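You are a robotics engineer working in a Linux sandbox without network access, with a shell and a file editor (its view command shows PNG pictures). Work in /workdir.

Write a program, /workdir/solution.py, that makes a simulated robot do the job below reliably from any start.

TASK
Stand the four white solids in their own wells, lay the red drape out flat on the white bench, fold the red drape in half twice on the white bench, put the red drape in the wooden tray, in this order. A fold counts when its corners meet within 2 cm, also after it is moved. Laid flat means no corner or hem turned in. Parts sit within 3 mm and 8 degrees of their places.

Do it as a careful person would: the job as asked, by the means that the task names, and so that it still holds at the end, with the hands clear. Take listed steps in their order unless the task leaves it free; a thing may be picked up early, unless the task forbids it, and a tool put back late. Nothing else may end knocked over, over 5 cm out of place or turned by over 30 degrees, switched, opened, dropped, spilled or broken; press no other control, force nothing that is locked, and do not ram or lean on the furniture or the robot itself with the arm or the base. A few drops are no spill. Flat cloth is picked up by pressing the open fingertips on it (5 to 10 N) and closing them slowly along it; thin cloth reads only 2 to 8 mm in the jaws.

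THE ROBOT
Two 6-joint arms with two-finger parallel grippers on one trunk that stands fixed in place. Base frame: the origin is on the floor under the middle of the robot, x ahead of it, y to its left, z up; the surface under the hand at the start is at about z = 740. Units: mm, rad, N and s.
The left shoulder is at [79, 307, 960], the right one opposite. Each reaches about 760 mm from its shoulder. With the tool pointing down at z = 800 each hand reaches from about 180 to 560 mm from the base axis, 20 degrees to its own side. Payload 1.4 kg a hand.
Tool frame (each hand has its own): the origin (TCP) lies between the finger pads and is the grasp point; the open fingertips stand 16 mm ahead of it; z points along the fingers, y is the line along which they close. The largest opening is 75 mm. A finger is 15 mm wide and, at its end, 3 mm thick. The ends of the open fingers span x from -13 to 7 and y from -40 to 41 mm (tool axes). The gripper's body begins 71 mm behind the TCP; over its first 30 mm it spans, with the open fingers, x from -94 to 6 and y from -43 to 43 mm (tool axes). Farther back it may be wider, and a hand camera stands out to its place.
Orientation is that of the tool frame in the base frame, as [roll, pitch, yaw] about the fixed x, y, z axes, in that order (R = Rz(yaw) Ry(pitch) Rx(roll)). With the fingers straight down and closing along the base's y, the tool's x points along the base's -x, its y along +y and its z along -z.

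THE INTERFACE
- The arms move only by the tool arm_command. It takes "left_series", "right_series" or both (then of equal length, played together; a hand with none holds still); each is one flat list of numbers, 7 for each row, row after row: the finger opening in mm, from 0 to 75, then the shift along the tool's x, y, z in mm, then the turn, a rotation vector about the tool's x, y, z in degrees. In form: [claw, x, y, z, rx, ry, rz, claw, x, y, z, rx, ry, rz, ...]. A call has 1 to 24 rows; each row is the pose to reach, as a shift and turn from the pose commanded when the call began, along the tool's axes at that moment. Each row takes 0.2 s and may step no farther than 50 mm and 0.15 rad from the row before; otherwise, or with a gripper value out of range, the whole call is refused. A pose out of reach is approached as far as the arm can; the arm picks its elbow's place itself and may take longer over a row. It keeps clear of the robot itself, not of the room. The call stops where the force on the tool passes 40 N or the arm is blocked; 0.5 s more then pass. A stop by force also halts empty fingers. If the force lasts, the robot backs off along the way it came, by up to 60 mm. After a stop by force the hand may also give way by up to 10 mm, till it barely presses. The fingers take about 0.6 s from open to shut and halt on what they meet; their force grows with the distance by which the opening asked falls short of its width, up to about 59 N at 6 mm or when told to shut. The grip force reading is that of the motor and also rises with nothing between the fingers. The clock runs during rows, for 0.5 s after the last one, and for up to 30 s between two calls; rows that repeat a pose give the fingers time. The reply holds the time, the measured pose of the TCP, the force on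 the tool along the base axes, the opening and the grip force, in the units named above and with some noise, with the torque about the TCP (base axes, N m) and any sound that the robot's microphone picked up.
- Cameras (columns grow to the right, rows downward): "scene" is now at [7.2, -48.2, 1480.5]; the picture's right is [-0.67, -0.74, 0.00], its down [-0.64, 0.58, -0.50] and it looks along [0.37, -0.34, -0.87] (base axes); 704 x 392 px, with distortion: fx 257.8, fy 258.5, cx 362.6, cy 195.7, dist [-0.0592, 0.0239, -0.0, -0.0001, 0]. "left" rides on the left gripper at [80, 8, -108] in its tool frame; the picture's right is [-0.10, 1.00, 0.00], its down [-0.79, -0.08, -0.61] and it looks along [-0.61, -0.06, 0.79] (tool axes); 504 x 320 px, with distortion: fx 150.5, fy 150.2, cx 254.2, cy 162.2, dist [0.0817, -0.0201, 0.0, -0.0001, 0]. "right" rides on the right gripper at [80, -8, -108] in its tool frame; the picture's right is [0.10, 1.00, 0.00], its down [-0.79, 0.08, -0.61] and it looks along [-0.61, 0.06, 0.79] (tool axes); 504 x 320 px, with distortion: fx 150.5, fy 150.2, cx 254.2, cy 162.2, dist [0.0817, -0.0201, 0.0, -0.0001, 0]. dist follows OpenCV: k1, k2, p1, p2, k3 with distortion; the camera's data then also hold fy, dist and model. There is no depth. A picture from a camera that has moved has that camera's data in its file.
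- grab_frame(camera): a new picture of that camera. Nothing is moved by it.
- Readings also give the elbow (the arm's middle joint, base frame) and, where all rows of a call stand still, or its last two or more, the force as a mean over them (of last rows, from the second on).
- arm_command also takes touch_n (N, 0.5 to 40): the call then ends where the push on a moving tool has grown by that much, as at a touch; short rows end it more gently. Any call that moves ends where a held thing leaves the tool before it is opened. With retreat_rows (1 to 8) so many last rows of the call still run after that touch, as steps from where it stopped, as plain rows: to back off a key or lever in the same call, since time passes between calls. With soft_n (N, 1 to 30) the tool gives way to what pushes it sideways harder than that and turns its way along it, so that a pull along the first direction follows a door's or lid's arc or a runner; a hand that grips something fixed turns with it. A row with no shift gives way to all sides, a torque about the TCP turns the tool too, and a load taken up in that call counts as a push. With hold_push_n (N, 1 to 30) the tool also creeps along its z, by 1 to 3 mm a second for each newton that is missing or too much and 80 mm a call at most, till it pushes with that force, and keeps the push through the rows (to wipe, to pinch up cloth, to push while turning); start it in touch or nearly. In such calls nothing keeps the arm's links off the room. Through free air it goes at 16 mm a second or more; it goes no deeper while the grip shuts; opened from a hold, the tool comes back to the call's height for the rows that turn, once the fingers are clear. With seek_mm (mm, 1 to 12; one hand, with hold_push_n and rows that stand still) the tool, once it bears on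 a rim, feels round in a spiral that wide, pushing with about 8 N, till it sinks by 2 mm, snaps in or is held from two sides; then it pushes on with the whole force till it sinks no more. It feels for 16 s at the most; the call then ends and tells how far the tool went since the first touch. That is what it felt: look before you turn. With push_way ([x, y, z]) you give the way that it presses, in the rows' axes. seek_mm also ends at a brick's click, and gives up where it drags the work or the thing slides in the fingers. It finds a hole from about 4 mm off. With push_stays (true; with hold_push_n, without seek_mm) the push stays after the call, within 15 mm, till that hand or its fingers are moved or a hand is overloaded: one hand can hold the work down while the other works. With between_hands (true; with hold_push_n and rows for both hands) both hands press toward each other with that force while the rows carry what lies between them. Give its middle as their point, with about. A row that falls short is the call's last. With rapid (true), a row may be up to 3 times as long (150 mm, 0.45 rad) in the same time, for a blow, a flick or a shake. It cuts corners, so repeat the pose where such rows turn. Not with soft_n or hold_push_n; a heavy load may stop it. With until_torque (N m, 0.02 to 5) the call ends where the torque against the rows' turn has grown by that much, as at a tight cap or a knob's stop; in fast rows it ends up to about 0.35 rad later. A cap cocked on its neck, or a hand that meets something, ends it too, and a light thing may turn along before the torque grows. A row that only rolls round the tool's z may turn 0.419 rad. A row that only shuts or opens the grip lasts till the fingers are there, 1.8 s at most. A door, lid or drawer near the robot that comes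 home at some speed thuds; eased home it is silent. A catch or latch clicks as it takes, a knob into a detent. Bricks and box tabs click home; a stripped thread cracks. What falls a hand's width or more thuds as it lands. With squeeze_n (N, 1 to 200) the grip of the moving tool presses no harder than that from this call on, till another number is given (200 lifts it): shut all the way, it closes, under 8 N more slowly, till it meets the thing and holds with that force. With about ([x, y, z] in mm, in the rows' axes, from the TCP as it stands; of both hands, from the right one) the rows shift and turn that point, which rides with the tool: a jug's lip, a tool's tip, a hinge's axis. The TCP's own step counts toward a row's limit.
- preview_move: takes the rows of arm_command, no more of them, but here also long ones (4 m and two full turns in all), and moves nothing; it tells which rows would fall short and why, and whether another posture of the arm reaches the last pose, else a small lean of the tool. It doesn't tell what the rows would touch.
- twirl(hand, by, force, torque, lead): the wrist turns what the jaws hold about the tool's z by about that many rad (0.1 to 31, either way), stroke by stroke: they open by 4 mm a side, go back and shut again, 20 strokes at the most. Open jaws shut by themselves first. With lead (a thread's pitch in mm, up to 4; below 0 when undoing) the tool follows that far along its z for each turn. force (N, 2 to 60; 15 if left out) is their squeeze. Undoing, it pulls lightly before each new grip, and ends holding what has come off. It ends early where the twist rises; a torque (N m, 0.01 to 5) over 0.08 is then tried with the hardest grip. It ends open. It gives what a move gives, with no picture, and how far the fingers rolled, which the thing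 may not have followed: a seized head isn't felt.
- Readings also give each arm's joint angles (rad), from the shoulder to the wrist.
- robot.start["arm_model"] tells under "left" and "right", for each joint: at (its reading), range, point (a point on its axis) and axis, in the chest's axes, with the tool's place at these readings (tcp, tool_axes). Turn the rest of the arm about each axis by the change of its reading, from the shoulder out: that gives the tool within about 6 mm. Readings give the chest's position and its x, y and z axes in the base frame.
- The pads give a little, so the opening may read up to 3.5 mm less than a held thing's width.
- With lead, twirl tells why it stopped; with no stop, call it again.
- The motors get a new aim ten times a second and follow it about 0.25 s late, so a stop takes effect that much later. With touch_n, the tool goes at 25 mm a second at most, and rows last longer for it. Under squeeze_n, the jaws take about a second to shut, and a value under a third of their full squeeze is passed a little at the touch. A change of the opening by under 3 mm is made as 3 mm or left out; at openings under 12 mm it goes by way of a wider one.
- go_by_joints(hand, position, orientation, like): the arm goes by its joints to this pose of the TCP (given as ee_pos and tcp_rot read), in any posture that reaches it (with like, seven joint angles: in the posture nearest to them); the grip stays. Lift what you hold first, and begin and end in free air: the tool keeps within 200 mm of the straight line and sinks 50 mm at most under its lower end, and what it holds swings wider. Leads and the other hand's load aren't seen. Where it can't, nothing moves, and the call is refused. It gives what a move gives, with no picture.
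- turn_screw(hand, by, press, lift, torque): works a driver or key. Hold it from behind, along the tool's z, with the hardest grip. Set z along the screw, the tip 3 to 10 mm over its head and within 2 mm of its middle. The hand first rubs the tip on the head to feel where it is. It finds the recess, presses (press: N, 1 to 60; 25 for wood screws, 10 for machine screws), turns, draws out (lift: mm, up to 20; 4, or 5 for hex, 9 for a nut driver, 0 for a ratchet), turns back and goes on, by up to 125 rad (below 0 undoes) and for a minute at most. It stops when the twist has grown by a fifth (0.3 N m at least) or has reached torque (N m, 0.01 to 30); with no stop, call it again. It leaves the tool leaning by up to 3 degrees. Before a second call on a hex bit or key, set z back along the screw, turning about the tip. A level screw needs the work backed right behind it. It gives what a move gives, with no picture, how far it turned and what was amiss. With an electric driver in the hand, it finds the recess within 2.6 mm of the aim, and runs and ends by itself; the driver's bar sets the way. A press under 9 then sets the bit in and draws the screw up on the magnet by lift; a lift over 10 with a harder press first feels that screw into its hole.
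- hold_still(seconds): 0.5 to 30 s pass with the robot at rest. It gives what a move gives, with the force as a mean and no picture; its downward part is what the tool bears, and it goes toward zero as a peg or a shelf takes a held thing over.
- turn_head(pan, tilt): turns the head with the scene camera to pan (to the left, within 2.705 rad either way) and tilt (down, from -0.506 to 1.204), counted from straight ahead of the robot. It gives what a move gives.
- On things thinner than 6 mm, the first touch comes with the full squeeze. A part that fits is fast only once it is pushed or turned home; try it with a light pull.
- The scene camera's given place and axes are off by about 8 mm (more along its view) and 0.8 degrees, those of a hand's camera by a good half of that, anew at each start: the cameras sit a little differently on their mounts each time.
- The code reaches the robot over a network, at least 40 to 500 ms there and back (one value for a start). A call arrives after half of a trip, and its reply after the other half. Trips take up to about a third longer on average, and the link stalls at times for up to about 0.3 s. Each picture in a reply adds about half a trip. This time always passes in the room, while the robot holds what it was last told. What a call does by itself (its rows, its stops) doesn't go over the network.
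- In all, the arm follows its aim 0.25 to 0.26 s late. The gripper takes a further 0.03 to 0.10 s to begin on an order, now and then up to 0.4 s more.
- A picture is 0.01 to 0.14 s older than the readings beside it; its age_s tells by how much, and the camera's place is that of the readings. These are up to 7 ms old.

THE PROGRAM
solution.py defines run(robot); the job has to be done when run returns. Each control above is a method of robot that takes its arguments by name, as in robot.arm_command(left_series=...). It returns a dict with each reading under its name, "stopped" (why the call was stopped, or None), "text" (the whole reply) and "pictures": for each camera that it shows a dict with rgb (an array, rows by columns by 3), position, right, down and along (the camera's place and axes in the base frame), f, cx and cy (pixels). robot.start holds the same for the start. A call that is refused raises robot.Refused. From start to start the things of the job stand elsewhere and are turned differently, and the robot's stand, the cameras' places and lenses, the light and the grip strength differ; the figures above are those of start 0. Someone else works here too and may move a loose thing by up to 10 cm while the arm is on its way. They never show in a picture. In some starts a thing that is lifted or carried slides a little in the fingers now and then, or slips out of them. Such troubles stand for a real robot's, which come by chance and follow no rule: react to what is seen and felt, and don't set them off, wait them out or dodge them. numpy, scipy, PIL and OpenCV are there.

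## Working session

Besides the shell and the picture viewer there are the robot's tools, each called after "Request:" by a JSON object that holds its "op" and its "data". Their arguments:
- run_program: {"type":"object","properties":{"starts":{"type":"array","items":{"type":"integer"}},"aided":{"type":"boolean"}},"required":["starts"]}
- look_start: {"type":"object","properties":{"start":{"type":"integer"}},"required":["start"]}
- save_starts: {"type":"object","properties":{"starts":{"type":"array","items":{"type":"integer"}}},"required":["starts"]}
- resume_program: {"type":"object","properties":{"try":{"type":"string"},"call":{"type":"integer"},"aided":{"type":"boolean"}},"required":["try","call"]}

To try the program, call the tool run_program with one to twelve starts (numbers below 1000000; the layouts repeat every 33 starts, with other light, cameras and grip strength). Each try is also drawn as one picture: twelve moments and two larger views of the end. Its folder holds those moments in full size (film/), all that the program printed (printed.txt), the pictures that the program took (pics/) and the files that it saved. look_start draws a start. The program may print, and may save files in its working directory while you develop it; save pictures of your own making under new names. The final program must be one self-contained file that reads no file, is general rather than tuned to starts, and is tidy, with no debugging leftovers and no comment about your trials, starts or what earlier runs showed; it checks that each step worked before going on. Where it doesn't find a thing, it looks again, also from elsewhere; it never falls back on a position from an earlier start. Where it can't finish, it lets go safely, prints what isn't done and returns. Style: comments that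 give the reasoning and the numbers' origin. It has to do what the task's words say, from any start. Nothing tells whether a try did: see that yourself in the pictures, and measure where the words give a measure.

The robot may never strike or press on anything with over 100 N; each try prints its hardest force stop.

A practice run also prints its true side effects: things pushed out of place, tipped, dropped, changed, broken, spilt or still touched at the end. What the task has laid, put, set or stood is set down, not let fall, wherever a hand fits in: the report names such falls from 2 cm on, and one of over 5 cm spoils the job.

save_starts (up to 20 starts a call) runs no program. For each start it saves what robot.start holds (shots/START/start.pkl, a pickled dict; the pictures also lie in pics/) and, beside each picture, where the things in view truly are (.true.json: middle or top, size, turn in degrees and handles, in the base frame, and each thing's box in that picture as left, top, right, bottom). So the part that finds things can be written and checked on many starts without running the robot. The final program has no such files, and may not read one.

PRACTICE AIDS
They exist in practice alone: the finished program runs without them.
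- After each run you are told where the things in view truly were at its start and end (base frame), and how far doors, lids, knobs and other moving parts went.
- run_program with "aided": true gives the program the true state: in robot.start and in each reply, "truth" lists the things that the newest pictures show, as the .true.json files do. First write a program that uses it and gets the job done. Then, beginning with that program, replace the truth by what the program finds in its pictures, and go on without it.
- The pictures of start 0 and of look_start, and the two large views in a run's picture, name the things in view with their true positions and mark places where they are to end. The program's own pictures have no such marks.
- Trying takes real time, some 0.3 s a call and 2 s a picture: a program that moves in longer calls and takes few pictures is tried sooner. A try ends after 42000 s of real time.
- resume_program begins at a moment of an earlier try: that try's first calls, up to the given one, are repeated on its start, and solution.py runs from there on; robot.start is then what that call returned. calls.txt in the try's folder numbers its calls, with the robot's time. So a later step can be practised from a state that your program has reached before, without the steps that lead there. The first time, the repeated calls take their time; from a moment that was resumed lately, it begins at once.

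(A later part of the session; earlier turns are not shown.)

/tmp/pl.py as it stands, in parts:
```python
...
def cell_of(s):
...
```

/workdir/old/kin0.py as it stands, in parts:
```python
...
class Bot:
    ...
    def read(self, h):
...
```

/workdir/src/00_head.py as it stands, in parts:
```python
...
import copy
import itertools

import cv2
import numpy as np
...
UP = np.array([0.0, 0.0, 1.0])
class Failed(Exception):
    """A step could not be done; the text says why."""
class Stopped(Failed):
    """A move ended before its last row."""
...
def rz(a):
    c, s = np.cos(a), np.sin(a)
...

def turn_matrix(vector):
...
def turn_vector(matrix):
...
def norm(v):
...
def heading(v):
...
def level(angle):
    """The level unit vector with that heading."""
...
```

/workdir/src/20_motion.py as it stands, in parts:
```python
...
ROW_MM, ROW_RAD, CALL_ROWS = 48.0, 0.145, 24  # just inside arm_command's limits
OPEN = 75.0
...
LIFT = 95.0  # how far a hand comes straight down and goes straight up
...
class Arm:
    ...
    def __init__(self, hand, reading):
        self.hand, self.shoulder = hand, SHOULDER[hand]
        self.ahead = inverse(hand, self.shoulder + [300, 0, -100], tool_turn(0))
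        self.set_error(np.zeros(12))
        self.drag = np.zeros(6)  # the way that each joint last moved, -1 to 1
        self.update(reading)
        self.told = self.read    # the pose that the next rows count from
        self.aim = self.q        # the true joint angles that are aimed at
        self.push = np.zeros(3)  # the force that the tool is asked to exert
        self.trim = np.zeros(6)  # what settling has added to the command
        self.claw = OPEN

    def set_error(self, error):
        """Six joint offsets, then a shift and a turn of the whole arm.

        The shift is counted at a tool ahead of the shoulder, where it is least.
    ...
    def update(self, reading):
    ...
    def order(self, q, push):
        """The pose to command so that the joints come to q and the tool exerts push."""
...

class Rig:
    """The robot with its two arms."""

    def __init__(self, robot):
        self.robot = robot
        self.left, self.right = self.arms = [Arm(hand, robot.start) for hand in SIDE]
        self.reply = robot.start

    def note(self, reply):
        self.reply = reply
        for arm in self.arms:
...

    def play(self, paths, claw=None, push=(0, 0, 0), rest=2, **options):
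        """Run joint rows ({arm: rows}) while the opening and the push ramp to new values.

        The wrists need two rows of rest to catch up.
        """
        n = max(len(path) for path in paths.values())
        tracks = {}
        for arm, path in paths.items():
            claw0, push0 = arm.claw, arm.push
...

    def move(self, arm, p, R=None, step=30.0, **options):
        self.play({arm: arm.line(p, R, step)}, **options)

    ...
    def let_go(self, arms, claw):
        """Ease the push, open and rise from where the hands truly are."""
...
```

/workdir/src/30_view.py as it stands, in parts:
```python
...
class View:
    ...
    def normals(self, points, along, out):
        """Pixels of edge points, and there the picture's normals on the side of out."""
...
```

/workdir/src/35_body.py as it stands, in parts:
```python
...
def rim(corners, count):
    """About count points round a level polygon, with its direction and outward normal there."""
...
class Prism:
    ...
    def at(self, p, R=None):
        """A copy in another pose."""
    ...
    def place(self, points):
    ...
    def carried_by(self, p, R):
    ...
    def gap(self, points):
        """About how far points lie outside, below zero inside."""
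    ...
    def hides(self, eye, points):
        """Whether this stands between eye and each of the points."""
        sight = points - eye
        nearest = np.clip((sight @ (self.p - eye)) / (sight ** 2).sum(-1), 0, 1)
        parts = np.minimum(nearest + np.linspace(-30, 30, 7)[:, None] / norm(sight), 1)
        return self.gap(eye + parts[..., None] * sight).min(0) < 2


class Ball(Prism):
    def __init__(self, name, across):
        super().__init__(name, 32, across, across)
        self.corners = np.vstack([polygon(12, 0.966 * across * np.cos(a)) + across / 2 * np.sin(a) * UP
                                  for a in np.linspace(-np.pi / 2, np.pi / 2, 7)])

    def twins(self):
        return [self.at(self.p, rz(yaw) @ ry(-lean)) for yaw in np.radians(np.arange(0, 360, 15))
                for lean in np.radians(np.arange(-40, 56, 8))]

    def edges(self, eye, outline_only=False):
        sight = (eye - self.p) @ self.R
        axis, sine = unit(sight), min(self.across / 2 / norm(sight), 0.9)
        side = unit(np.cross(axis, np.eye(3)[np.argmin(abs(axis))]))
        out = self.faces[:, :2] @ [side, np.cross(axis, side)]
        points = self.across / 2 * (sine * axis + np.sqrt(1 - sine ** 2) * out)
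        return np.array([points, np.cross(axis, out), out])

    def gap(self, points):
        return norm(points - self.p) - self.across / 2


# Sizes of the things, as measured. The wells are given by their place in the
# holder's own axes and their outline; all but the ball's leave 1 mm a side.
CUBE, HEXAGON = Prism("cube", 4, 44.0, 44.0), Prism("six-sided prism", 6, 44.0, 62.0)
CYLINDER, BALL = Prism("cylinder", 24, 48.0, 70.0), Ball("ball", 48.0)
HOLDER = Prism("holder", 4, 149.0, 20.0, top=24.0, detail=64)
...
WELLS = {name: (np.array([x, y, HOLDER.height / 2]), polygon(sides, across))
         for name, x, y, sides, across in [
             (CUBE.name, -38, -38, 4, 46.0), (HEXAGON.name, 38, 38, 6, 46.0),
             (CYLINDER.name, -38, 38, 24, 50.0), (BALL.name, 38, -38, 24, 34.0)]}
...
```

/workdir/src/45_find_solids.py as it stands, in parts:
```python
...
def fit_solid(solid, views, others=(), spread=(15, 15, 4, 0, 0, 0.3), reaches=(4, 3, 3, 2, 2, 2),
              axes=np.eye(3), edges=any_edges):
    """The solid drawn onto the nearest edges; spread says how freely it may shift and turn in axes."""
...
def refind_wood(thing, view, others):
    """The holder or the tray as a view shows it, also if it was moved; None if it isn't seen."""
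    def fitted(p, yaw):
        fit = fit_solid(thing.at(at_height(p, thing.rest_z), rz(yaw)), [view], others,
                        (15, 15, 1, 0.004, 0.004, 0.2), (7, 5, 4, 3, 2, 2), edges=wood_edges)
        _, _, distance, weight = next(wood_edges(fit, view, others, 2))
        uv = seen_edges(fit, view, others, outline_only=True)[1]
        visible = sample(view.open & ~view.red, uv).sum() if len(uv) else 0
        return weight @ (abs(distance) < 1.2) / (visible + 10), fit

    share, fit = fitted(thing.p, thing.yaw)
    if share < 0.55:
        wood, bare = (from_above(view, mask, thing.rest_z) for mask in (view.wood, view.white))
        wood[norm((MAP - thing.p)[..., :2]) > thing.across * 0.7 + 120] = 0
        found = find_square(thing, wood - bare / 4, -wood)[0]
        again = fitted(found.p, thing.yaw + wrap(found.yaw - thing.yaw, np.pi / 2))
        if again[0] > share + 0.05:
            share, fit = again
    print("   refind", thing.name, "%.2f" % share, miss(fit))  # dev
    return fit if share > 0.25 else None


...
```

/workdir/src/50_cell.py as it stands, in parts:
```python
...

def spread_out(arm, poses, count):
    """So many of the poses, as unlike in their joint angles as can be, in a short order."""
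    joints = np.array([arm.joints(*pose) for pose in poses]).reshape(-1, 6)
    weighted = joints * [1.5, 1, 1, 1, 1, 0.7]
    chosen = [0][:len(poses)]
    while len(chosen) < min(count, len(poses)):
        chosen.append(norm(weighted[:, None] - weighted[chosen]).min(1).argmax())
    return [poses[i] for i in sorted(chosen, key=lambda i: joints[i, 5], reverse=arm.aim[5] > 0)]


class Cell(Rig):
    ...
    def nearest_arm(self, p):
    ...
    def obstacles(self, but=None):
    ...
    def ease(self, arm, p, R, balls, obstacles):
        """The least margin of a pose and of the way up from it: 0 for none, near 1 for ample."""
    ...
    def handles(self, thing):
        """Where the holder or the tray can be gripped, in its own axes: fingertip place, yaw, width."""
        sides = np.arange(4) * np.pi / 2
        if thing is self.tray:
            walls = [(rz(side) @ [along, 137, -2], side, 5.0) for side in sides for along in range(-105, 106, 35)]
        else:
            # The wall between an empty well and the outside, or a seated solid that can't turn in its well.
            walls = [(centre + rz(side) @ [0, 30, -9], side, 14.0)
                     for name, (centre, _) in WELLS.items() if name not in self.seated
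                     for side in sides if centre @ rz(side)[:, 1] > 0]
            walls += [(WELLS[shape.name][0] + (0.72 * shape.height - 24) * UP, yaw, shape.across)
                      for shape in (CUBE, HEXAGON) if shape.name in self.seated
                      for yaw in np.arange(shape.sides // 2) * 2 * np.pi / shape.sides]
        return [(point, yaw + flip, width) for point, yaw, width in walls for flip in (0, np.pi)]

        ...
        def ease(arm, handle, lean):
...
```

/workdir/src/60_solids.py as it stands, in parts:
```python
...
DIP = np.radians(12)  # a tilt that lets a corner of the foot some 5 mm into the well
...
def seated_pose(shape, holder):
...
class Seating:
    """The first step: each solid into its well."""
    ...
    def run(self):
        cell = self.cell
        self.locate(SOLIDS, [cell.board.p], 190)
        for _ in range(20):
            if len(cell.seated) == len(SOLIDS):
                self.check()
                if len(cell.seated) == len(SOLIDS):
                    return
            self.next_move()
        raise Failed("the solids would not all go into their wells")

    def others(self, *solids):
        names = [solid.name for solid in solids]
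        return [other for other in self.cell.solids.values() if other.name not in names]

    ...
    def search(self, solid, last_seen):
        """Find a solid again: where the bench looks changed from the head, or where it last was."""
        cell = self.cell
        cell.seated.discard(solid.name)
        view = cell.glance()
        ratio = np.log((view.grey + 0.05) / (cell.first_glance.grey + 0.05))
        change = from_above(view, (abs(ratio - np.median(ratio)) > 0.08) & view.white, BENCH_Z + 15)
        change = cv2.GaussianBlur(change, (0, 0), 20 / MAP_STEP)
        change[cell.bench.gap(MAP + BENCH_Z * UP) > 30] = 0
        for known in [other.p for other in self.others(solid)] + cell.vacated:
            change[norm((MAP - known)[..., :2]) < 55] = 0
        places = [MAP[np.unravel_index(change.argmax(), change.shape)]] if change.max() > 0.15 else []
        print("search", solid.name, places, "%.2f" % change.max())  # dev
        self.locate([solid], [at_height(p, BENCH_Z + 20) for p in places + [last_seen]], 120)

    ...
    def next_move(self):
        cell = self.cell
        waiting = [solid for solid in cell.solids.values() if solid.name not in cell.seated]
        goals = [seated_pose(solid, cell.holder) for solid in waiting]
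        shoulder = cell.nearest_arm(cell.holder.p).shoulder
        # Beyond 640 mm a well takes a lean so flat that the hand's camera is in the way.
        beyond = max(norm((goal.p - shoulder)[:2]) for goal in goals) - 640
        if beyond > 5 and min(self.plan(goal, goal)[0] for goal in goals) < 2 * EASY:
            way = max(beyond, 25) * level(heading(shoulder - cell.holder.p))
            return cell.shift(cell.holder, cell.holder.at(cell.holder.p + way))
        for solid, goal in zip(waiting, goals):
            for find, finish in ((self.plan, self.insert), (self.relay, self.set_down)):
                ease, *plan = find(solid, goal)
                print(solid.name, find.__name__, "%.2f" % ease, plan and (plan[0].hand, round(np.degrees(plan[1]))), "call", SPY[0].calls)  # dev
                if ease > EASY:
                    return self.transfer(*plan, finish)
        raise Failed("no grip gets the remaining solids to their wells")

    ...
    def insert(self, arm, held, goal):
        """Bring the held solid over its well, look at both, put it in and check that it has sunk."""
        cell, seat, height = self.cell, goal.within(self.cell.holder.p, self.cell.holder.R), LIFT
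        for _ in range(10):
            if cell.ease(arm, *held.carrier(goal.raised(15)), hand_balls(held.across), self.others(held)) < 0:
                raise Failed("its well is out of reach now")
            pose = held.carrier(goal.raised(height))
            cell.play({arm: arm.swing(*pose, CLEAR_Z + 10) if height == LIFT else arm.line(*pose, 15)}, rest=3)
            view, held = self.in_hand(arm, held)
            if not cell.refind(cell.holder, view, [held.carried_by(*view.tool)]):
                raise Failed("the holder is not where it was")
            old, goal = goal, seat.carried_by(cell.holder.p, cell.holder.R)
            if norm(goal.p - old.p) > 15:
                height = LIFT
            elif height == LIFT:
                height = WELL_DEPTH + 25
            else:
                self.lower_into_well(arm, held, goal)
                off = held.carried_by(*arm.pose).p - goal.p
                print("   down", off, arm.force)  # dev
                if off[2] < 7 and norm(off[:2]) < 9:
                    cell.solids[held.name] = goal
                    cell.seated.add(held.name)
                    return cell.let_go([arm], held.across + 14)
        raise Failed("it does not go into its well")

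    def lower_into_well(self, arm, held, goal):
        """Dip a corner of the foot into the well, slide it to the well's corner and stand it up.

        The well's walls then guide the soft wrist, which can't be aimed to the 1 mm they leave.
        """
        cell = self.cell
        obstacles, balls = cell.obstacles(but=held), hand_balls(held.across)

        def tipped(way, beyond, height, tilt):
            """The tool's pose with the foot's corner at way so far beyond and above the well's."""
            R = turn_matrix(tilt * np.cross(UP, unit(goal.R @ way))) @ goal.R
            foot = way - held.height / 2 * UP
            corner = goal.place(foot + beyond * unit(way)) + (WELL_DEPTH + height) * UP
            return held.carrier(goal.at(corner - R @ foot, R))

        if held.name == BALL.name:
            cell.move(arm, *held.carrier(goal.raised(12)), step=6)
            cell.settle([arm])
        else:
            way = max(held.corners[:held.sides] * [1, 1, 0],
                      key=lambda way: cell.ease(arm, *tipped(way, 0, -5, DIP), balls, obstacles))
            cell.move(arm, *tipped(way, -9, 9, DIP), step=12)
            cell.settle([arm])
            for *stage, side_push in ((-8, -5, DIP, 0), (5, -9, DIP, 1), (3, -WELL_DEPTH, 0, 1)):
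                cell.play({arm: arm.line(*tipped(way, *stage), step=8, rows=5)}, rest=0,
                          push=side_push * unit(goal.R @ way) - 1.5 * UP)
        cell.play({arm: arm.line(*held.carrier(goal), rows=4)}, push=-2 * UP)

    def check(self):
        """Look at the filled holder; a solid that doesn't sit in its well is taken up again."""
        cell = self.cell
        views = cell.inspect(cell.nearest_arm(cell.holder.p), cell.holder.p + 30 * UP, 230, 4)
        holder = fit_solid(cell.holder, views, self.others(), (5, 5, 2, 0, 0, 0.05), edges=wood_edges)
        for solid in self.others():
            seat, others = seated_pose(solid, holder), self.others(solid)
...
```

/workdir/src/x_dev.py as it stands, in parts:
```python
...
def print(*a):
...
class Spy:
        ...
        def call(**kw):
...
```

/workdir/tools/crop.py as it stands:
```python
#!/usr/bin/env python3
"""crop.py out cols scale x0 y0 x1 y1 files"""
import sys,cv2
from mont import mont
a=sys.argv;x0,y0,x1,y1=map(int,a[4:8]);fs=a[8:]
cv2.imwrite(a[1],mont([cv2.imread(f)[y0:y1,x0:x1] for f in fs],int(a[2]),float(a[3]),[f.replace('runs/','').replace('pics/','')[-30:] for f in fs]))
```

```bash
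cd /workdir && tail -n 200 runs/023*/log.txt | cut -c1-170 | grep -v "   look\|   refind"
```

```text
==> runs/023_start12/log.txt <==
locate [525. 105. 744.] [('0.70', 'vs truth [ 0.   2.1 -0.5] tilt 0/0'), ('0.49', 'vs truth [-0.9 -0.1  1.4] tilt 15/17'), ('0.63', 'vs truth [-0.3  0.9 -0.4] tilt 0/0'),
shift holder [-100.4  -46.5    0. ] -0.41 right (array([ 68., -38.,   1.]), np.float64(7.853981633974483), 14.0) 40 call 55
Traceback (most recent call last):
  File "solution.py", line 1586, in run
    try: main(Spy(robot))
         ~~~~^^^^^^^^^^^^
  File "solution.py", line 1593, in main
    Seating(c).run()
    ~~~~~~~~~~~~~~^^
  File "solution.py", line 1315, in run
    self.next_move()
    ~~~~~~~~~~~~~~^^
  File "solution.py", line 1398, in next_move
    return cell.shift(cell.holder, cell.holder.at(cell.holder.p + way))
           ~~~~~~~~~~^^^^^^^^^^^^^^^^^^^^^^^^^^^^^^^^^^^^^^^^^^^^^^^^^^
  File "solution.py", line 1273, in shift
    raise Failed(f"the {thing.name} could not be shifted")
<run_path>.Failed: the holder could not be shifted

real 97

==> runs/023_start2/log.txt <==
locate [270. 549. 744.] [('0.66', 'vs truth [3.4 4.1 0.2] tilt 0/0'), ('0.52', 'vs truth [3.  3.7 0.2] tilt 13/15'), ('0.59', 'vs truth [2.5 4.3 0.7] tilt 13/15'), ('0.32
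locate [270. 549. 744.] [('0.70', 'vs truth [3.4 4.1 0.6] tilt 0/0'), ('0.48', 'vs truth [2.9 4.  0.2] tilt 12/15'), ('0.55', 'vs truth [1.5 3.9 0.3] tilt 15/15'), ('0.38
cube plan 0.53 ('left', 55) call 58
   held [ 7.6  2.5  8.   7.7 -1.2  2.1] [ 0.1  1.2 -3.7] vs truth [5.1 8.6 2.5] tilt 3/3
   held [8.8 2.8 7.5 7.3 4.8 1.7] [-0.1  0.1 -0. ] vs truth [4.7 9.2 1.4] tilt 1/2
   down [-0.8  0.7 -0.4] [-6.7 -2.9  3.2]
six-sided prism plan 0.99 ('left', 10) call 83
   held [ 6.6  1.2  1.7  5.2 -0.6 -5.3] [ 0.3  0.1 -0.1] vs truth [ 3.3  7.5 -1.5] tilt 0/2
   held [ 6.6  1.2  0.9  5.3  1.9 -5.6] [ 0.1  0.1 -0.1] vs truth [ 3.9  8.2 -1. ] tilt 1/3
   down [-0.3 -0.7 -0.4] [-5.8 -4.9  2.6]
cylinder plan 0.97 ('left', 25) call 106
   held [ 5.3  0.   1.9  4.2 -0.8 -5.5] [-0.   0.1 -0.5] vs truth [ 6.2  5.9 -0.3] tilt 1/2
   held [ 8.1 -0.1  1.7  6.8 -2.8 -6. ] [-0.  -0.2 -0.5] vs truth [ 7.4  7.8 -0.5] tilt 1/2
   down [ 0.4  1.2 -2.8] [-7.3 -3.5  2.7]
ball plan 0.80 ('left', 0) call 131
   held [8.4 7.2 7.2 7.2 7.2 7.2] [-0.7 -0.   0.7] vs truth [ 3.7  3.4 -1.2] tilt 39/36
   held [8.5 7.  7.  7.  7.  7.1] [-0.1  0.  -0.1] vs truth [ 2.7  4.  -2.1] tilt 39/36
   down [-0.4  2.2 -0.8] [-2.1 -4.6  3.6]
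check cube 0.19 [-1.1 -0.5  1.2] vs truth [5.2 6.1 1.1] tilt 2/0
The cube does not sit in its well.
check six-sided prism 0.39 [-0.2 -1.2  0.2] vs truth [6.  6.  0.1] tilt 2/0
check cylinder 0.34 [-1.7 -1.1  0.6] vs truth [4.7 5.2 0.5] tilt 1/0
check ball 0.36 [-0.2 -1.4  0.8] vs truth [5.8 5.  0.6] tilt 0/39
cube plan 0.51 ('left', 40) call 162
   held [8.7 3.5 8.1 7.8 6.1 4.3] [0.1 0.3 0.6] vs truth [5.4 8.4 1. ] tilt 1/2
   held [4.8 1.  2.6 3.8 2.8 0.4] [-0.2  0.  -0.1] vs truth [ 5.1 10.1  1.5] tilt 1/3
   down [-0.4  3.4 15.3] [-9.8 -7.1  5.3]
   held [8.3 3.7 7.9 7.5 5.2 3.6] [ 0.  -0.2 -0.4] vs truth [4.4 9.1 1.9] tilt 2/1
   down [-0.   2.7 14.9] [-10.7  -8.4   5.4]
   held [7.6 2.9 7.2 7.6 5.  4.1] [0.1 0.3 0.7] vs truth [5.1 9.8 2.8] tilt 1/0
   down [ 0.9  1.9 15.8] [-9.5 -7.4  6.1]
   held [8.8 3.2 7.9 7.8 5.3 3.9] [0.1 0.3 0.4] vs truth [5.3 9.8 3.5] tilt 1/0
   down [ 0.7  1.1 16.1] [-5.4 -6.1  5.8]
   held [6.9 1.8 5.  5.7 4.3 2.1] [-0.  -0.  -0.4] vs truth [5.1 9.4 2.4] tilt 1/0
Putting the cube back: the holder is not where it was.
   held [8.7 3.3 8.  7.9 6.1 4.1] [0.  0.4 1. ] vs truth [6.1 7.8 2.9] tilt 0/1
cube plan 0.41 ('left', 40) call 213
   held [9.6 2.8 6.3 8.1 5.6 0.1] [ 0.1 -0.   0.2] vs truth [ 5.3 12.9  1.5] tilt 1/3
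   held [4.  0.7 4.  2.7 3.9 3.8] [ 0.  -0.  -0.3] vs truth [ 5.6 12.2  1.4] tilt 2/4
   down [-1.7  1.1  0.3] [7.6 4.2 1.1]
check cube 0.16 [-0.5 -0.7  0.5] vs truth [4.  4.7 2.2] tilt 0/0
The cube does not sit in its well.
check six-sided prism 0.32 [-0.5 -0.8 -0.7] vs truth [4.4 5.5 1.1] tilt 0/0
check cylinder 0.30 [-1.4 -0.8 -0.5] vs truth [3.8 5.3 1.3] tilt 1/0
check ball 0.55 [ 0.4 -1.   0.4] vs truth [5.5 4.6 2.1] tilt 0/39
cube plan 0.52 ('left', 40) call 244
   held [7.9 3.6 7.5 7.2 5.2 1.8] [0.  0.4 0.1] vs truth [5.3 8.4 1.7] tilt 1/2
   held [5.6 1.9 4.2 4.1 3.1 2.8] [-0.   0.  -0.3] vs truth [5.1 9.1 1.7] tilt 1/2
Putting the cube back: stopped in row 2 (left hand): the arm was blocked; the commanded pose is now the measured one.
   held [8.4 3.4 7.3 7.6 5.4 1.6] [0.  0.4 0.3] vs truth [5.5 7.1 2. ] tilt 1/2
cube plan 0.52 ('left', 40) call 271
Looking for the cube again: stopped in row 2 (left hand): the arm was blocked; the commanded pose is now the measured one.
search cube [array([561., 648.,   0.], dtype=float32)] 0.67
locate [561. 648. 760.] [('0.12', 'vs truth [36.  39.9 -0.5] tilt 10/0')]
locate [523.4 682.6 760. ] [('0.17', 'vs truth [-111.4  100.7   -2.5] tilt 21/0')]
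locate [561. 648. 760.] [('0.17', 'vs truth [ 157.  -107.9   16. ] tilt 13/0')]
locate [523.4 682.6 760. ] [('0.12', 'vs truth [76.1 46.3  0.9] tilt 18/0')]
Traceback (most recent call last):
  File "solution.py", line 1412, in transfer
    start, held = self.take(arm, start, lean)
                  ~~~~~~~~~^^^^^^^^^^^^^^^^^^
  File "solution.py", line 1440, in take
    cell.settle([arm])
    ~~~~~~~~~~~^^^^^^^
  File "solution.py", line 396, in settle
    self.stay(off, 2, rest=0)
    ~~~~~~~~~^^^^^^^^^^^^^^^^
  File "solution.py", line 386, in stay
    self.play({arm: [arm.aim] * rows for arm in arms}, **options)
    ~~~~~~~~~^^^^^^^^^^^^^^^^^^^^^^^^^^^^^^^^^^^^^^^^^^^^^^^^^^^^
  File "solution.py", line 348, in play
    self.send({a: r[first:first + CALL_ROWS] for a, r in rows.items()}, options)
    ~~~~~~~~~^^^^^^^^^^^^^^^^^^^^^^^^^^^^^^^^^^^^^^^^^^^^^^^^^^^^^^^^^^^^^^^^^^^
  File "solution.py", line 365, in send
    raise trouble
<run_path>.Stopped: stopped in row 2 (left hand): the arm was blocked; the commanded pose is now the measured one

During handling of the above exception, another exception occurred:

Traceback (most recent call last):
  File "solution.py", line 1586, in run
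    try: main(Spy(robot))
         ~~~~^^^^^^^^^^^^
  File "solution.py", line 1593, in main
    Seating(c).run()
    ~~~~~~~~~~~~~~^^
  File "solution.py", line 1315, in run
    self.next_move()
    ~~~~~~~~~~~~~~^^
  File "solution.py", line 1404, in next_move
    return self.transfer(*plan, finish)
           ~~~~~~~~~~~~~^^^^^^^^^^^^^^^
  File "solution.py", line 1427, in transfer
    self.search(start, last_seen)
    ~~~~~~~~~~~^^^^^^^^^^^^^^^^^^
  File "solution.py", line 1351, in search
    self.locate([solid], [at_height(p, BENCH_Z + 20) for p in places + [last_seen]], 120)
    ~~~~~~~~~~~^^^^^^^^^^^^^^^^^^^^^^^^^^^^^^^^^^^^^^^^^^^^^^^^^^^^^^^^^^^^^^^^^^^^^^^^^^
  File "solution.py", line 1335, in locate
    raise Failed("a solid is nowhere to be seen")
<run_path>.Failed: a solid is nowhere to be seen

real 464

==> runs/023_start27/log.txt <==
locate [285. 546. 744.] [('0.62', 'vs truth [ 5.8  8.1 -2.2] tilt 0/0'), ('0.43', 'vs truth [ 4.1  6.1 -2.6] tilt 15/18'), ('0.49', 'vs truth [ 6.   7.1 -3.8] tilt 0/0'),
locate [285. 546. 744.] [('0.61', 'vs truth [ 6.3  6.5 -2.1] tilt 0/0'), ('0.48', 'vs truth [ 4.4  4.8 -1.4] tilt 16/18'), ('0.49', 'vs truth [ 6.5  6.4 -2.4] tilt 0/0'),
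cube plan 0.05 ('left', 35) call 57
cube relay 0.53 ('left', 5) call 57
   held [ 4.1 -0.5  3.2  3.6  2.8  1.8] [0.1 0.6 0.2] vs truth [ 5.1  7.1 -1.2] tilt 1/2
cube plan 0.53 ('left', 35) call 75
   held [4.9 4.6 6.9 6.6 4.  4. ] [4.3 0.  0. ] vs truth [ 8.6  4.3 -0. ] tilt 1/3
   held [7.9 4.  7.  7.1 1.2 3.9] [ 0.3 -0.2  0.1] vs truth [ 9.2  4.2 -0.7] tilt 1/3
   down [-1.3  1.6  0.9] [-7.2 -5.1  2.8]
six-sided prism plan 0.99 ('left', 10) call 96
   held [ 8.2  1.3  2.6  6.8  5.2 -4.3] [ 0.3  0.2 -0.5] vs truth [ 3.9  7.5 -3.1] tilt 0/2
   held [ 8.4  0.6  2.5  7.2  1.  -0.1] [ 0.1  0.2 -0.2] vs truth [ 5.5  6.5 -3.8] tilt 1/3
   down [-1.8  0.1 -0.8] [-7.5 -6.  -0.8]
cylinder plan 0.97 ('left', 25) call 120
   held [ 6.9 -0.   0.6  5.5  0.8 -3.4] [-0.2 -0.3  0.3] vs truth [ 7.5  8.3 -1.7] tilt 2/2
   held [ 8.3  0.5  0.4  6.9  2.8 -4.4] [-0.2 -0.4  0.1] vs truth [ 7.9  7.3 -2.2] tilt 1/2
   down [ 0.2 -0.6 -2.3] [-3.7 -1.2  2.8]
ball plan 0.82 ('left', 0) call 144
   held [7.9 5.7 5.7 5.6 5.7 5.8] [-0.9  0.  -7.1] vs truth [ 5.7  4.5 -0.9] tilt 24/23
   held [8.4 6.7 6.8 6.9 6.9 6.8] [-0.4  0.4 -1.4] vs truth [ 4.9  7.  -3.4] tilt 24/23
   down [-1.   1.2 -2.7] [-1.2 -0.7  2.7]
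check cube 0.22 [-0.1 -0.4  2.2] vs truth [ 8.6  3.5 -1.1] tilt 1/0
The cube does not sit in its well.
check six-sided prism 0.18 [-0.9 -1.1  0.7] vs truth [ 8.7  4.  -2.6] tilt 1/0
The six-sided prism does not sit in its well.
check cylinder 0.13 [-0.6 -0.4  1.4] vs truth [ 8.   4.6 -1.8] tilt 1/0
The cylinder does not sit in its well.
check ball 0.34 [ 1.1 -0.8  1.1] vs truth [ 9.8  4.2 -2.2] tilt 0/23
cube plan 0.39 ('left', 55) call 174
   held [9.3 2.8 8.7 8.  4.  2.4] [0.3 0.  0.3] vs truth [6.9 4.9 0.9] tilt 2/2
   held [ 4.7  2.1  2.8  3.3 -0.9 -0.2] [-0.   0.  -0.4] vs truth [ 7.6  4.3 -0.1] tilt 1/2
Putting the cube back: the holder is not where it was.
   held [6.9 2.9 6.5 5.5 5.  2.4] [-0.1 -0.1 -6.9] vs truth [ 8.4  6.9 -7.4] tilt 1/3
cube plan 0.21 ('left', 55) call 198
cube relay 0.20 ('left', 40) call 198
six-sided prism plan 0.98 ('left', 10) call 198
   held [ 8.2  1.6  1.6  6.1  6.4 -2.7] [ 0.4 -0.1 -0.7] vs truth [ 6.   6.6 -3.2] tilt 1/2
   held [ 8.2  0.7  1.9  6.3  2.  -0.1] [-0.  -0.   0.1] vs truth [ 6.2  6.6 -4.3] tilt 1/2
   down [-1.1  1.  -2.5] [-8.5 -5.9  0.5]
cube plan 0.41 ('left', 35) call 220
Looking for the cube again: it is not where it was seen.
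search cube [array([573., 642.,   0.], dtype=float32)] 0.78
locate [573. 642. 760.] [('0.14', 'vs truth [-15.4  94.1  -2.6] tilt 12/0')]
locate [535.6 665.7 760. ] [('0.18', 'vs truth [128.6 -99.6  17.6] tilt 18/0')]
locate [573. 642. 760.] [('0.22', 'vs truth [-43.3  75.8  -2.4] tilt 15/0')]
locate [535.6 665.7 760. ] [('0.17', 'vs truth [-32.9  80.5  -2.3] tilt 0/0')]
Traceback (most recent call last):
  File "solution.py", line 1412, in transfer
    start, held = self.take(arm, start, lean)
                  ~~~~~~~~~^^^^^^^^^^^^^^^^^^
  File "solution.py", line 1438, in take
    raise Failed("it is not where it was seen")
<run_path>.Failed: it is not where it was seen

During handling of the above exception, another exception occurred:

Traceback (most recent call last):
  File "solution.py", line 1586, in run
    try: main(Spy(robot))
         ~~~~^^^^^^^^^^^^
  File "solution.py", line 1593, in main
    Seating(c).run()
    ~~~~~~~~~~~~~~^^
  File "solution.py", line 1315, in run
    self.next_move()
    ~~~~~~~~~~~~~~^^
  File "solution.py", line 1404, in next_move
    return self.transfer(*plan, finish)
           ~~~~~~~~~~~~~^^^^^^^^^^^^^^^
  File "solution.py", line 1427, in transfer
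    self.search(start, last_seen)
    ~~~~~~~~~~~^^^^^^^^^^^^^^^^^^
  File "solution.py", line 1351, in search
    self.locate([solid], [at_height(p, BENCH_Z + 20) for p in places + [last_seen]], 120)
    ~~~~~~~~~~~^^^^^^^^^^^^^^^^^^^^^^^^^^^^^^^^^^^^^^^^^^^^^^^^^^^^^^^^^^^^^^^^^^^^^^^^^^
  File "solution.py", line 1335, in locate
    raise Failed("a solid is nowhere to be seen")
<run_path>.Failed: a solid is nowhere to be seen

real 392

==> runs/023_start4/log.txt <==
locate [588. 141. 744.] [('0.71', 'vs truth [ 2.7  1.6 -2.1] tilt 0/0'), ('0.56', 'vs truth [ 0.3  2.  -0.8] tilt 0/0'), ('0.56', 'vs truth [ 2.2  1.7 -2.4] tilt 0/0'), (
cube plan 0.53 ('right', 50) call 55
   held [8.4 3.  8.3 7.3 4.2 2.5] [0.2 0.2 0.2] vs truth [0.3 3.5 1.3] tilt 1/1
   held [7.6 3.2 8.2 6.8 3.9 1.7] [2.  1.4 0.3] vs truth [3.8 5.2 1.4] tilt 1/2
   down [-2.8 -1.   0.4] [-14.6  -4.3   4.3]
six-sided prism plan 0.45 ('right', 55) call 83
   held [8.8 0.8 8.  7.5 0.4 2.2] [ 0.4 -0.2 -4.7] vs truth [ 4.3 -0.2 -0.1] tilt 1/2
   held [8.1 4.2 7.6 6.7 2.9 0.4] [ 0.1 -0.1 -0.2] vs truth [ 4.5 -0.9 -1.2] tilt 2/2
   down [ 7.4  3.1 20.1] [-10.3  -5.4   7.1]
   held [8.  1.9 6.  7.3 0.5 0.3] [ 0.3  0.  -5.7] vs truth [ 4.5  0.2 -0.8] tilt 1/4
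   down [ 0.3 -0.6 -1.2] [-8.3 -2.7  2.9]
shift holder [-45.5 -13.1   0. ] 0.15 right (array([ 68., -38.,   1.]), np.float64(7.853981633974483), 14.0) 50 call 116
   width 19.8
cylinder plan 0.89 ('right', 50) call 133
   held [9.5 2.6 8.2 8.2 7.9 1. ] [-0.3 -0.2 -0.4] vs truth [2.9 5.1 0.6] tilt 2/2
   held [5.5 2.3 4.3 4.4 3.9 1.5] [-0.2 -0.   0. ] vs truth [4.2 3.8 0.5] tilt 2/2
   down [ 1.4 -0.9 -0.3] [-7.2 -2.4  1.2]
ball plan -0.31 ('left', 0) call 159
ball relay 0.81 ('left', 0) call 159
   held [7.  5.6 5.6 5.5 5.5 5.6] [-0.  -0.1  0.1] vs truth [-0.  -0.3 -6.9] tilt 1/24
ball plan 0.81 ('right', 0) call 178
   held [7.5 5.1 5.2 5.3 5.3 5.5] [ 0.4 -0.5 -4.2] vs truth [ 0.4  1.4 -6.3] tilt 39/45
   held [8.8 7.3 7.2 7.2 7.2 7.2] [-0.2 -0.   0.8] vs truth [-0.1  2.1 -4.7] tilt 39/45
   down [-0.3 -0.2 -3.8] [-5.  -4.1  3.7]
check cube 0.20 [-1.6 -1.6  0.4] vs truth [ 0.6  0.6 -0.6] tilt 1/0
The cube does not sit in its well.
check six-sided prism 0.31 [0.1 0.2 0. ] vs truth [ 2.4  1.2 -0.9] tilt 3/0
check cylinder 0.26 [-0.7 -1.   0.2] vs truth [ 0.7  1.1 -0.8] tilt 0/0
check ball 0.59 [-0.  -0.3  0.5] vs truth [ 2.1  0.8 -0.5] tilt 0/46
cube plan -0.55 ('right', 35) call 209
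cube relay -0.55 ('right', 35) call 209
Traceback (most recent call last):
  File "solution.py", line 1586, in run
    try: main(Spy(robot))
         ~~~~^^^^^^^^^^^^
  File "solution.py", line 1593, in main
    Seating(c).run()
    ~~~~~~~~~~~~~~^^
  File "solution.py", line 1315, in run
    self.next_move()
    ~~~~~~~~~~~~~~^^
  File "solution.py", line 1405, in next_move
    raise Failed("no grip gets the remaining solids to their wells")
<run_path>.Failed: no grip gets the remaining solids to their wells

real 335
```

```bash
cd /workdir && grep refind runs/023_start2/log.txt | sed -n '3,22p' | cut -c10-60 | tr '\n' ';'; ls runs/023_start2/*.jpg | xargs -n1 basename | tr '\n' ' '; python3 tools/crop.py v/a.png 4 1 260 20 760 440 $(ls runs/023_start2/*.jpg | sed -n '2p;9,11p;14p;17p') $(ls runs/023_start4/*.jpg | sed -n '4,5p')
```

```text
 holder 0.75 vs truth [5.9 8.5 3.3] tilt 0/0; holder 0.53 vs truth [4.5 8.3 3.1] tilt 0/0; holder 0.68 vs truth [3.5 8.4 1.2] tilt 0/0; holder 0.48 vs truth [3.9 8.4 1.4] tilt 0/0; holder 0.53 vs truth [5.6 6.3 2.2] tilt 0/0; holder 0.60 vs truth [5.  6.2 2.9] tilt 0/0; holder 0.41 vs truth [4.8 4.3 2.2] tilt 0/0; holder 0.57 vs truth [3.9 4.9 2.4] tilt 0/0; holder 0.57 vs truth [ 5.4 10.3  2.4] tilt 0/0; holder 0.29 vs truth [ 6.  13.3  2. ] tilt 0/0; holder 0.29 vs truth [ 6.5 13.7  2. ] tilt 0/0; holder 0.29 vs truth [ 6.2 14.6  2. ] tilt 0/0; holder 0.29 vs truth [ 6.4 14.3  2. ] tilt 0/0; holder 0.15 vs truth [ 6.5 14.1  2. ] tilt 0/0; holder 0.66 vs truth [5.2 4.1 1.9] tilt 0/0; tray 0.82 vs truth [3.5 1.4 2.4] tilt 0/0; holder 0.57 vs truth [ 5.8 12.7  2.4] tilt 0/0; holder 0.27 vs truth [ 7.5 11.7  2.4] tilt 0/0; holder 0.55 vs truth [ 5.7 11.7  2.5] tilt 0/0; holder 0.29 vs truth [ 5.5 14.1  2. ] tilt 0/0;dbg_071_held.jpg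 dbg_073_held.jpg dbg_095_held.jpg dbg_097_held.jpg dbg_118_held.jpg dbg_120_held.jpg dbg_144_held.jpg dbg_146_held.jpg dbg_172_held.jpg dbg_174_held.jpg dbg_183_held.jpg dbg_190_held.jpg dbg_197_held.jpg dbg_204_held.jpg dbg_206_held.jpg dbg_224_held.jpg dbg_226_held.jpg dbg_257_held.jpg dbg_259_held.jpg dbg_264_held.jpg 
```

View /workdir/v/a.png

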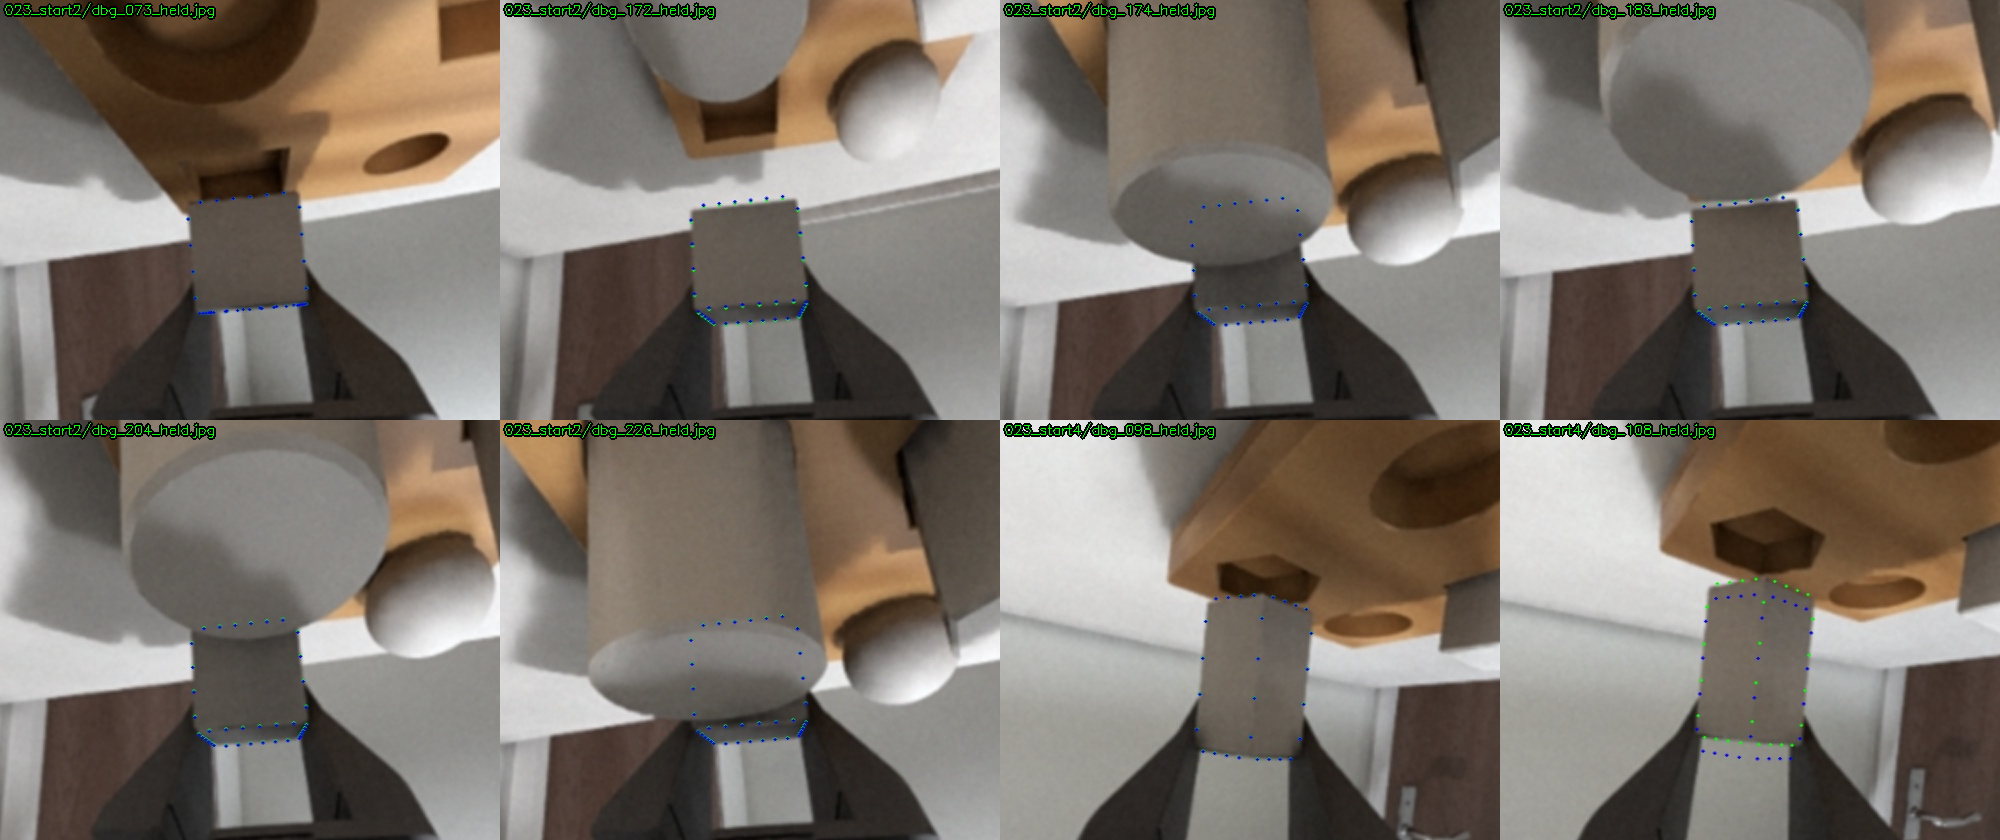

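```bash
cd /workdir && export OMP_NUM_THREADS=1 && python3 - <<'E'
p='src/35_body.py'; s=open(p).read()
a=s.index("        sight = points - eye\n        nearest"); b=s.index("\n\nclass Ball")
s=s[:a]+'''        normals = np.vstack([self.faces, UP, -UP]) @ self.R.T
        depths = np.append(self.depths, [self.height / 2] * 2) + 1
        # The line of sight is inside from the last face that it enters to the first that it leaves.
        before, after = (eye - self.p) @ normals.T - depths, (points - self.p) @ normals.T - depths
        crossing = before / np.where(before == after, 1e-9, before - after)
        enters = np.where(before >= after, crossing, 0).max(-1)
        return np.maximum(enters, 0) < np.where(before < after, crossing, 1).min(-1)
'''+s[b:]
s=s.replace('''        return norm(points - self.p) - self.across / 2
''','''        return norm(points - self.p) - self.across / 2

    def hides(self, eye, points):
        sight = points - eye
        nearest = np.clip(sight @ (self.p - eye) / (sight ** 2).sum(-1), 0, 1)
        return self.gap(eye + nearest[:, None] * sight) < 1
''')
open(p,'w').write(s)

p='src/20_motion.py'; s=open(p).read()
a=s.index("    def play("); b=s.index("    def move(")
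s=s[:a]+'''    def play(self, paths, claw=None, push=(0, 0, 0), rest=2):
        """Run joint rows ({arm: rows}) while the opening and the push ramp to new values.

        The wrists need two rows of rest to catch up.
        """
        n = max(len(path) for path in paths.values())
        tracks = {arm: [] for arm in paths}
        for arm, path in paths.items():
            claw0, push0 = arm.claw, arm.push
            claw1 = claw0 if claw is None else claw
            knots = np.array([arm.aim] + list(path))
            for t in np.arange(1, n + 1) / n:
                q = np.array([np.interp(t, np.linspace(0, 1, len(knots)), k) for k in knots.T])
                pose = arm.order(q, push0 + t * (np.asarray(push) - push0))
                tracks[arm].append((*pose, claw0 + t * (claw1 - claw0)))
            tracks[arm] += tracks[arm][-1:] * rest
        self.follow(tracks)

    def follow(self, tracks):
        """Command poses ({arm: [(place, turn, opening)]}), call after call.

        A joint that sticks in its dead band can stop a call as blocked, and a
        change in a pinched fold as a lost load; both are worth going on after.
        """
        stops = 0
        while any(tracks.values()):
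            tracks = in_short_rows(tracks)
            done = min(CALL_ROWS, *map(len, tracks.values()))
            series = {}
            for arm, track in tracks.items():
                p0, R0 = arm.told
                series[arm.hand + "_series"] = [
                    float(x) for p, R, claw in track[:done]
                    for x in (np.clip(claw, 0, OPEN), *(R0.T @ (p - p0)), *np.degrees(turn_vector(R0.T @ R)))]
            self.note(self.robot.arm_command(**series))
            short = re.search(".*out of reach.*", self.reply["text"])
            trouble = self.reply["stopped"] or (short and short[0])
            if trouble:
                print("  !", trouble[:150], [a.width for a in tracks])  # dev
                row = re.search(r"row (\\d+)", trouble)
                done, stops = min(done, int(row[1])) if row else done, stops + 1
            for arm, track in tracks.items():
                arm.told, arm.claw = track[done - 1][:2], track[done - 1][2]
                if trouble:
                    self.resync(arm)
            if trouble and (stops > 3 or not re.search("blocked|left the", trouble)):
                for arm in tracks:
                    arm.forget_aim()
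                raise Stopped(trouble)
            tracks = {arm: track[done - bool(trouble):] for arm, track in tracks.items()}

    def resync(self, arm):
        """Make the commanded pose known again by commanding the present one in the base frame."""
        p, R = arm.told = arm.read
        try:
            self.note(self.robot.go_by_joints(
                hand=arm.hand, position=p.tolist(),
                orientation=Rotation.from_matrix(R).as_euler("xyz").tolist(),
                like=list(self.reply[arm.hand + "_joint angles"])))
        except self.robot.Refused as refusal:
            print("The commanded pose is taken from the reading:", refusal)

'''+s[b:]
s=s.replace('''

class Rig:''','''

def in_short_rows(tracks):
    """The same tracks, with rows put in wherever a step is longer than arm_command takes."""
    rows = {arm: [arm.told] for arm in tracks}
    for poses in zip(*tracks.values()):
        steps = [(p - old[-1][0], turn_vector(old[-1][1].T @ R), claw)
                 for (p, R, claw), old in zip(poses, rows.values())]
        parts = int(max(max(norm(shift) / ROW_MM, norm(turn) / ROW_RAD) for shift, turn, _ in steps)) + 1
        for (shift, turn, claw), old in zip(steps, rows.values()):
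            p, R = old[-1][:2]
            old += [(p + t * shift, R @ turn_matrix(t * turn), claw) for t in np.arange(1, parts + 1) / parts]
    return {arm: old[1:] for arm, old in rows.items()}


class Rig:''')
s=s.replace('''        self.drag = np.zeros(6)  # the way that each joint last moved, -1 to 1
        self.update(reading)
        self.told = self.read    # the pose that the next rows count from
        self.aim = self.q        # the true joint angles that are aimed at
        self.push = np.zeros(3)  # the force that the tool is asked to exert
        self.trim = np.zeros(6)  # what settling has added to the command
        self.claw = OPEN
''','''        self.update(reading)
        self.told, self.claw = self.read, OPEN  # the pose that the next rows count from
        self.forget_aim()

    def forget_aim(self):
        self.drag = np.zeros(6)  # the way that each joint last moved, -1 to 1
        self.aim = self.q        # the true joint angles that are aimed at
        self.push = np.zeros(3)  # the force that the tool is asked to exert
        self.trim = np.zeros(6)  # what settling has added to the command
''')
open(p,'w').write(s)

p='src/00_head.py'; s=open(p).read()
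s=s.replace("import itertools\n","import itertools\nimport re\n")
open(p,'w').write(s)

p='src/60_solids.py'; s=open(p).read()
s=s.replace('''        names = [solid.name for solid in solids]
        return [other for other in self.cell.solids.values() if other.name not in names]''','''        """What may hide a part of these solids."""
        names = [solid.name for solid in solids]
        return [other for other in (self.cell.holder, *self.cell.solids.values()) if other.name not in names]''')
s=s.replace("fit_solid(cell.holder, views, self.others(), (5","fit_solid(cell.holder, views, self.others(HOLDER), (5").replace("for solid in self.others():","for solid in self.others(HOLDER):")
s=s.replace("for other in self.others(solid)] + cell.vacated","for other in self.others(solid, HOLDER)] + cell.vacated")
s=s.replace("[held.carried_by(*view.tool)]):\n","[held.carried_by(*view.tool)]) and height == LIFT:\n")
s=s.replace('''                    return cell.let_go([arm], held.across + 14)
''','''                    return cell.let_go([arm], held.across + 14)
                height = LIFT
''')
s=s.replace("key=lambda way: cell.ease(arm, *tipped(way, 0, -5, DIP), balls, obstacles))","key=lambda way: cell.ease(arm, *tipped(way, 0, -5, DIP), balls, obstacles)\n                      + cell.chance.uniform(0, 0.1))")
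a=s.index("        goals = [seated_pose(solid, cell.holder) for solid in waiting]"); b=s.index("            for find, finish in")
s=s[:a]+'''        for solid in waiting:
            goal = seated_pose(solid, cell.holder)
'''+s[b:]
s=s.replace('''        raise Failed("no grip gets the remaining solids to their wells")
''','''        self.fetch_holder(40)

    def fetch_holder(self, distance):
        """Pull the holder toward the nearer arm, by the way that leaves it the most room."""
        cell = self.cell
        toward = heading(cell.nearest_arm(cell.holder.p).shoulder - cell.holder.p)
        goals = [cell.holder.at(cell.holder.p + distance / np.cos(aside) * level(toward + aside))
                 for aside in (0, -0.3, 0.3, -0.6, 0.6)]
        loose = [thing for thing in cell.obstacles(but=HOLDER) if thing.name not in cell.seated]
        cell.shift(cell.holder, max(goals, key=lambda goal: min(15, room_round(goal, loose))))
''')
s=s.replace('''        for _ in range(20):
''','''        # Beyond 670 mm a well takes a lean so flat that the hand's camera meets the bench.
        beyond = norm((cell.holder.p - cell.nearest_arm(cell.holder.p).shoulder)[:2]) + 54 - 670
        if beyond > 0:
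            self.fetch_holder(np.clip(beyond + 15, 25, 70))
        for _ in range(20):
''')
open(p,'w').write(s)

p='src/50_cell.py'; s=open(p).read()
s=s.replace('''def spread_out(''','''def room_round(thing, others):
    """The least gap between a thing's rim, at the bench, and the others."""
    points = thing.place(rim(thing.corners[:thing.sides], 48)[0])
    return min(other.gap(points * [1, 1, 0] + other.p * UP).min() for other in others)


def spread_out(''')
s=s.replace('''            walls = [(centre + rz(side) @ [0, 30, -9], side, 14.0)
                     for name, (centre, _) in WELLS.items() if name not in self.seated
                     for side in sides if centre @ rz(side)[:, 1] > 0]''','''            walls = [(centre + rz(side) @ [0, 29, -8], side, 16.0)
                     for name, (centre, _) in WELLS.items() if name not in self.seated
                     for side in sides if centre @ rz(side)[:, 1] > 0]''')
open(p,'w').write(s)
p='src/45_find_solids.py'; s=open(p).read()
s=s.replace("if share > 0.25 else","if share > 0.33 else")
open(p,'w').write(s)
E
cat > /tmp/pl2.py <<'E'
__name__='x'
exec(open('/tmp/pl.py').read())
class X(Exception): pass
SPY=[R0()];SPY[0].calls=0
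for s in (0,4,12,16,24):
    c=cell_of(s); S=Seating(c)
    def stop(*a,**k): raise X()
    c.park=stop
    beyond = norm((c.holder.p - c.nearest_arm(c.holder.p).shoulder)[:2]) + 54 - 670
    t0=time.time()
    try: S.fetch_holder(np.clip(beyond + 15, 25, 70))
    except (X,Failed) as e: print(s,beyond,repr(e),time.time()-t0)
E
python3 /tmp/pl2.py
```

```text
shift holder [-35.42 -12.73   0.  ] 0.81 right (array([-67., -38.,   2.]), np.float64(1.5707963267948966), 16.0) 40 call 0
0 22.636829504844627 X() 0.3961219787597656
shift holder [-40.49   0.86   0.  ] -0.57 right (array([ 38., -67.,   2.]), np.float64(3.141592653589793), 16.0) 30 call 0
4 23.688205300050868 Failed('the holder could not be shifted') 0.3710479736328125
shift holder [-54.46 -49.02   0.  ] -0.48 right (array([ 67., -38.,   2.]), np.float64(7.853981633974483), 16.0) 45 call 0
12 82.43038307335974 Failed('the holder could not be shifted') 0.39919304847717285
shift holder [-31.01 -15.15   0.  ] 0.86 right (array([38., 67.,  2.]), np.float64(3.141592653589793), 16.0) 30 call 0
16 19.517112279441335 X() 0.45733141899108887
shift holder [-24.89  -7.24   0.  ] 0.89 right (array([-38., -67.,   2.]), np.float64(6.283185307179586), 16.0) 30 call 0
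24 10.92025011160706 X() 0.377063512802124
```

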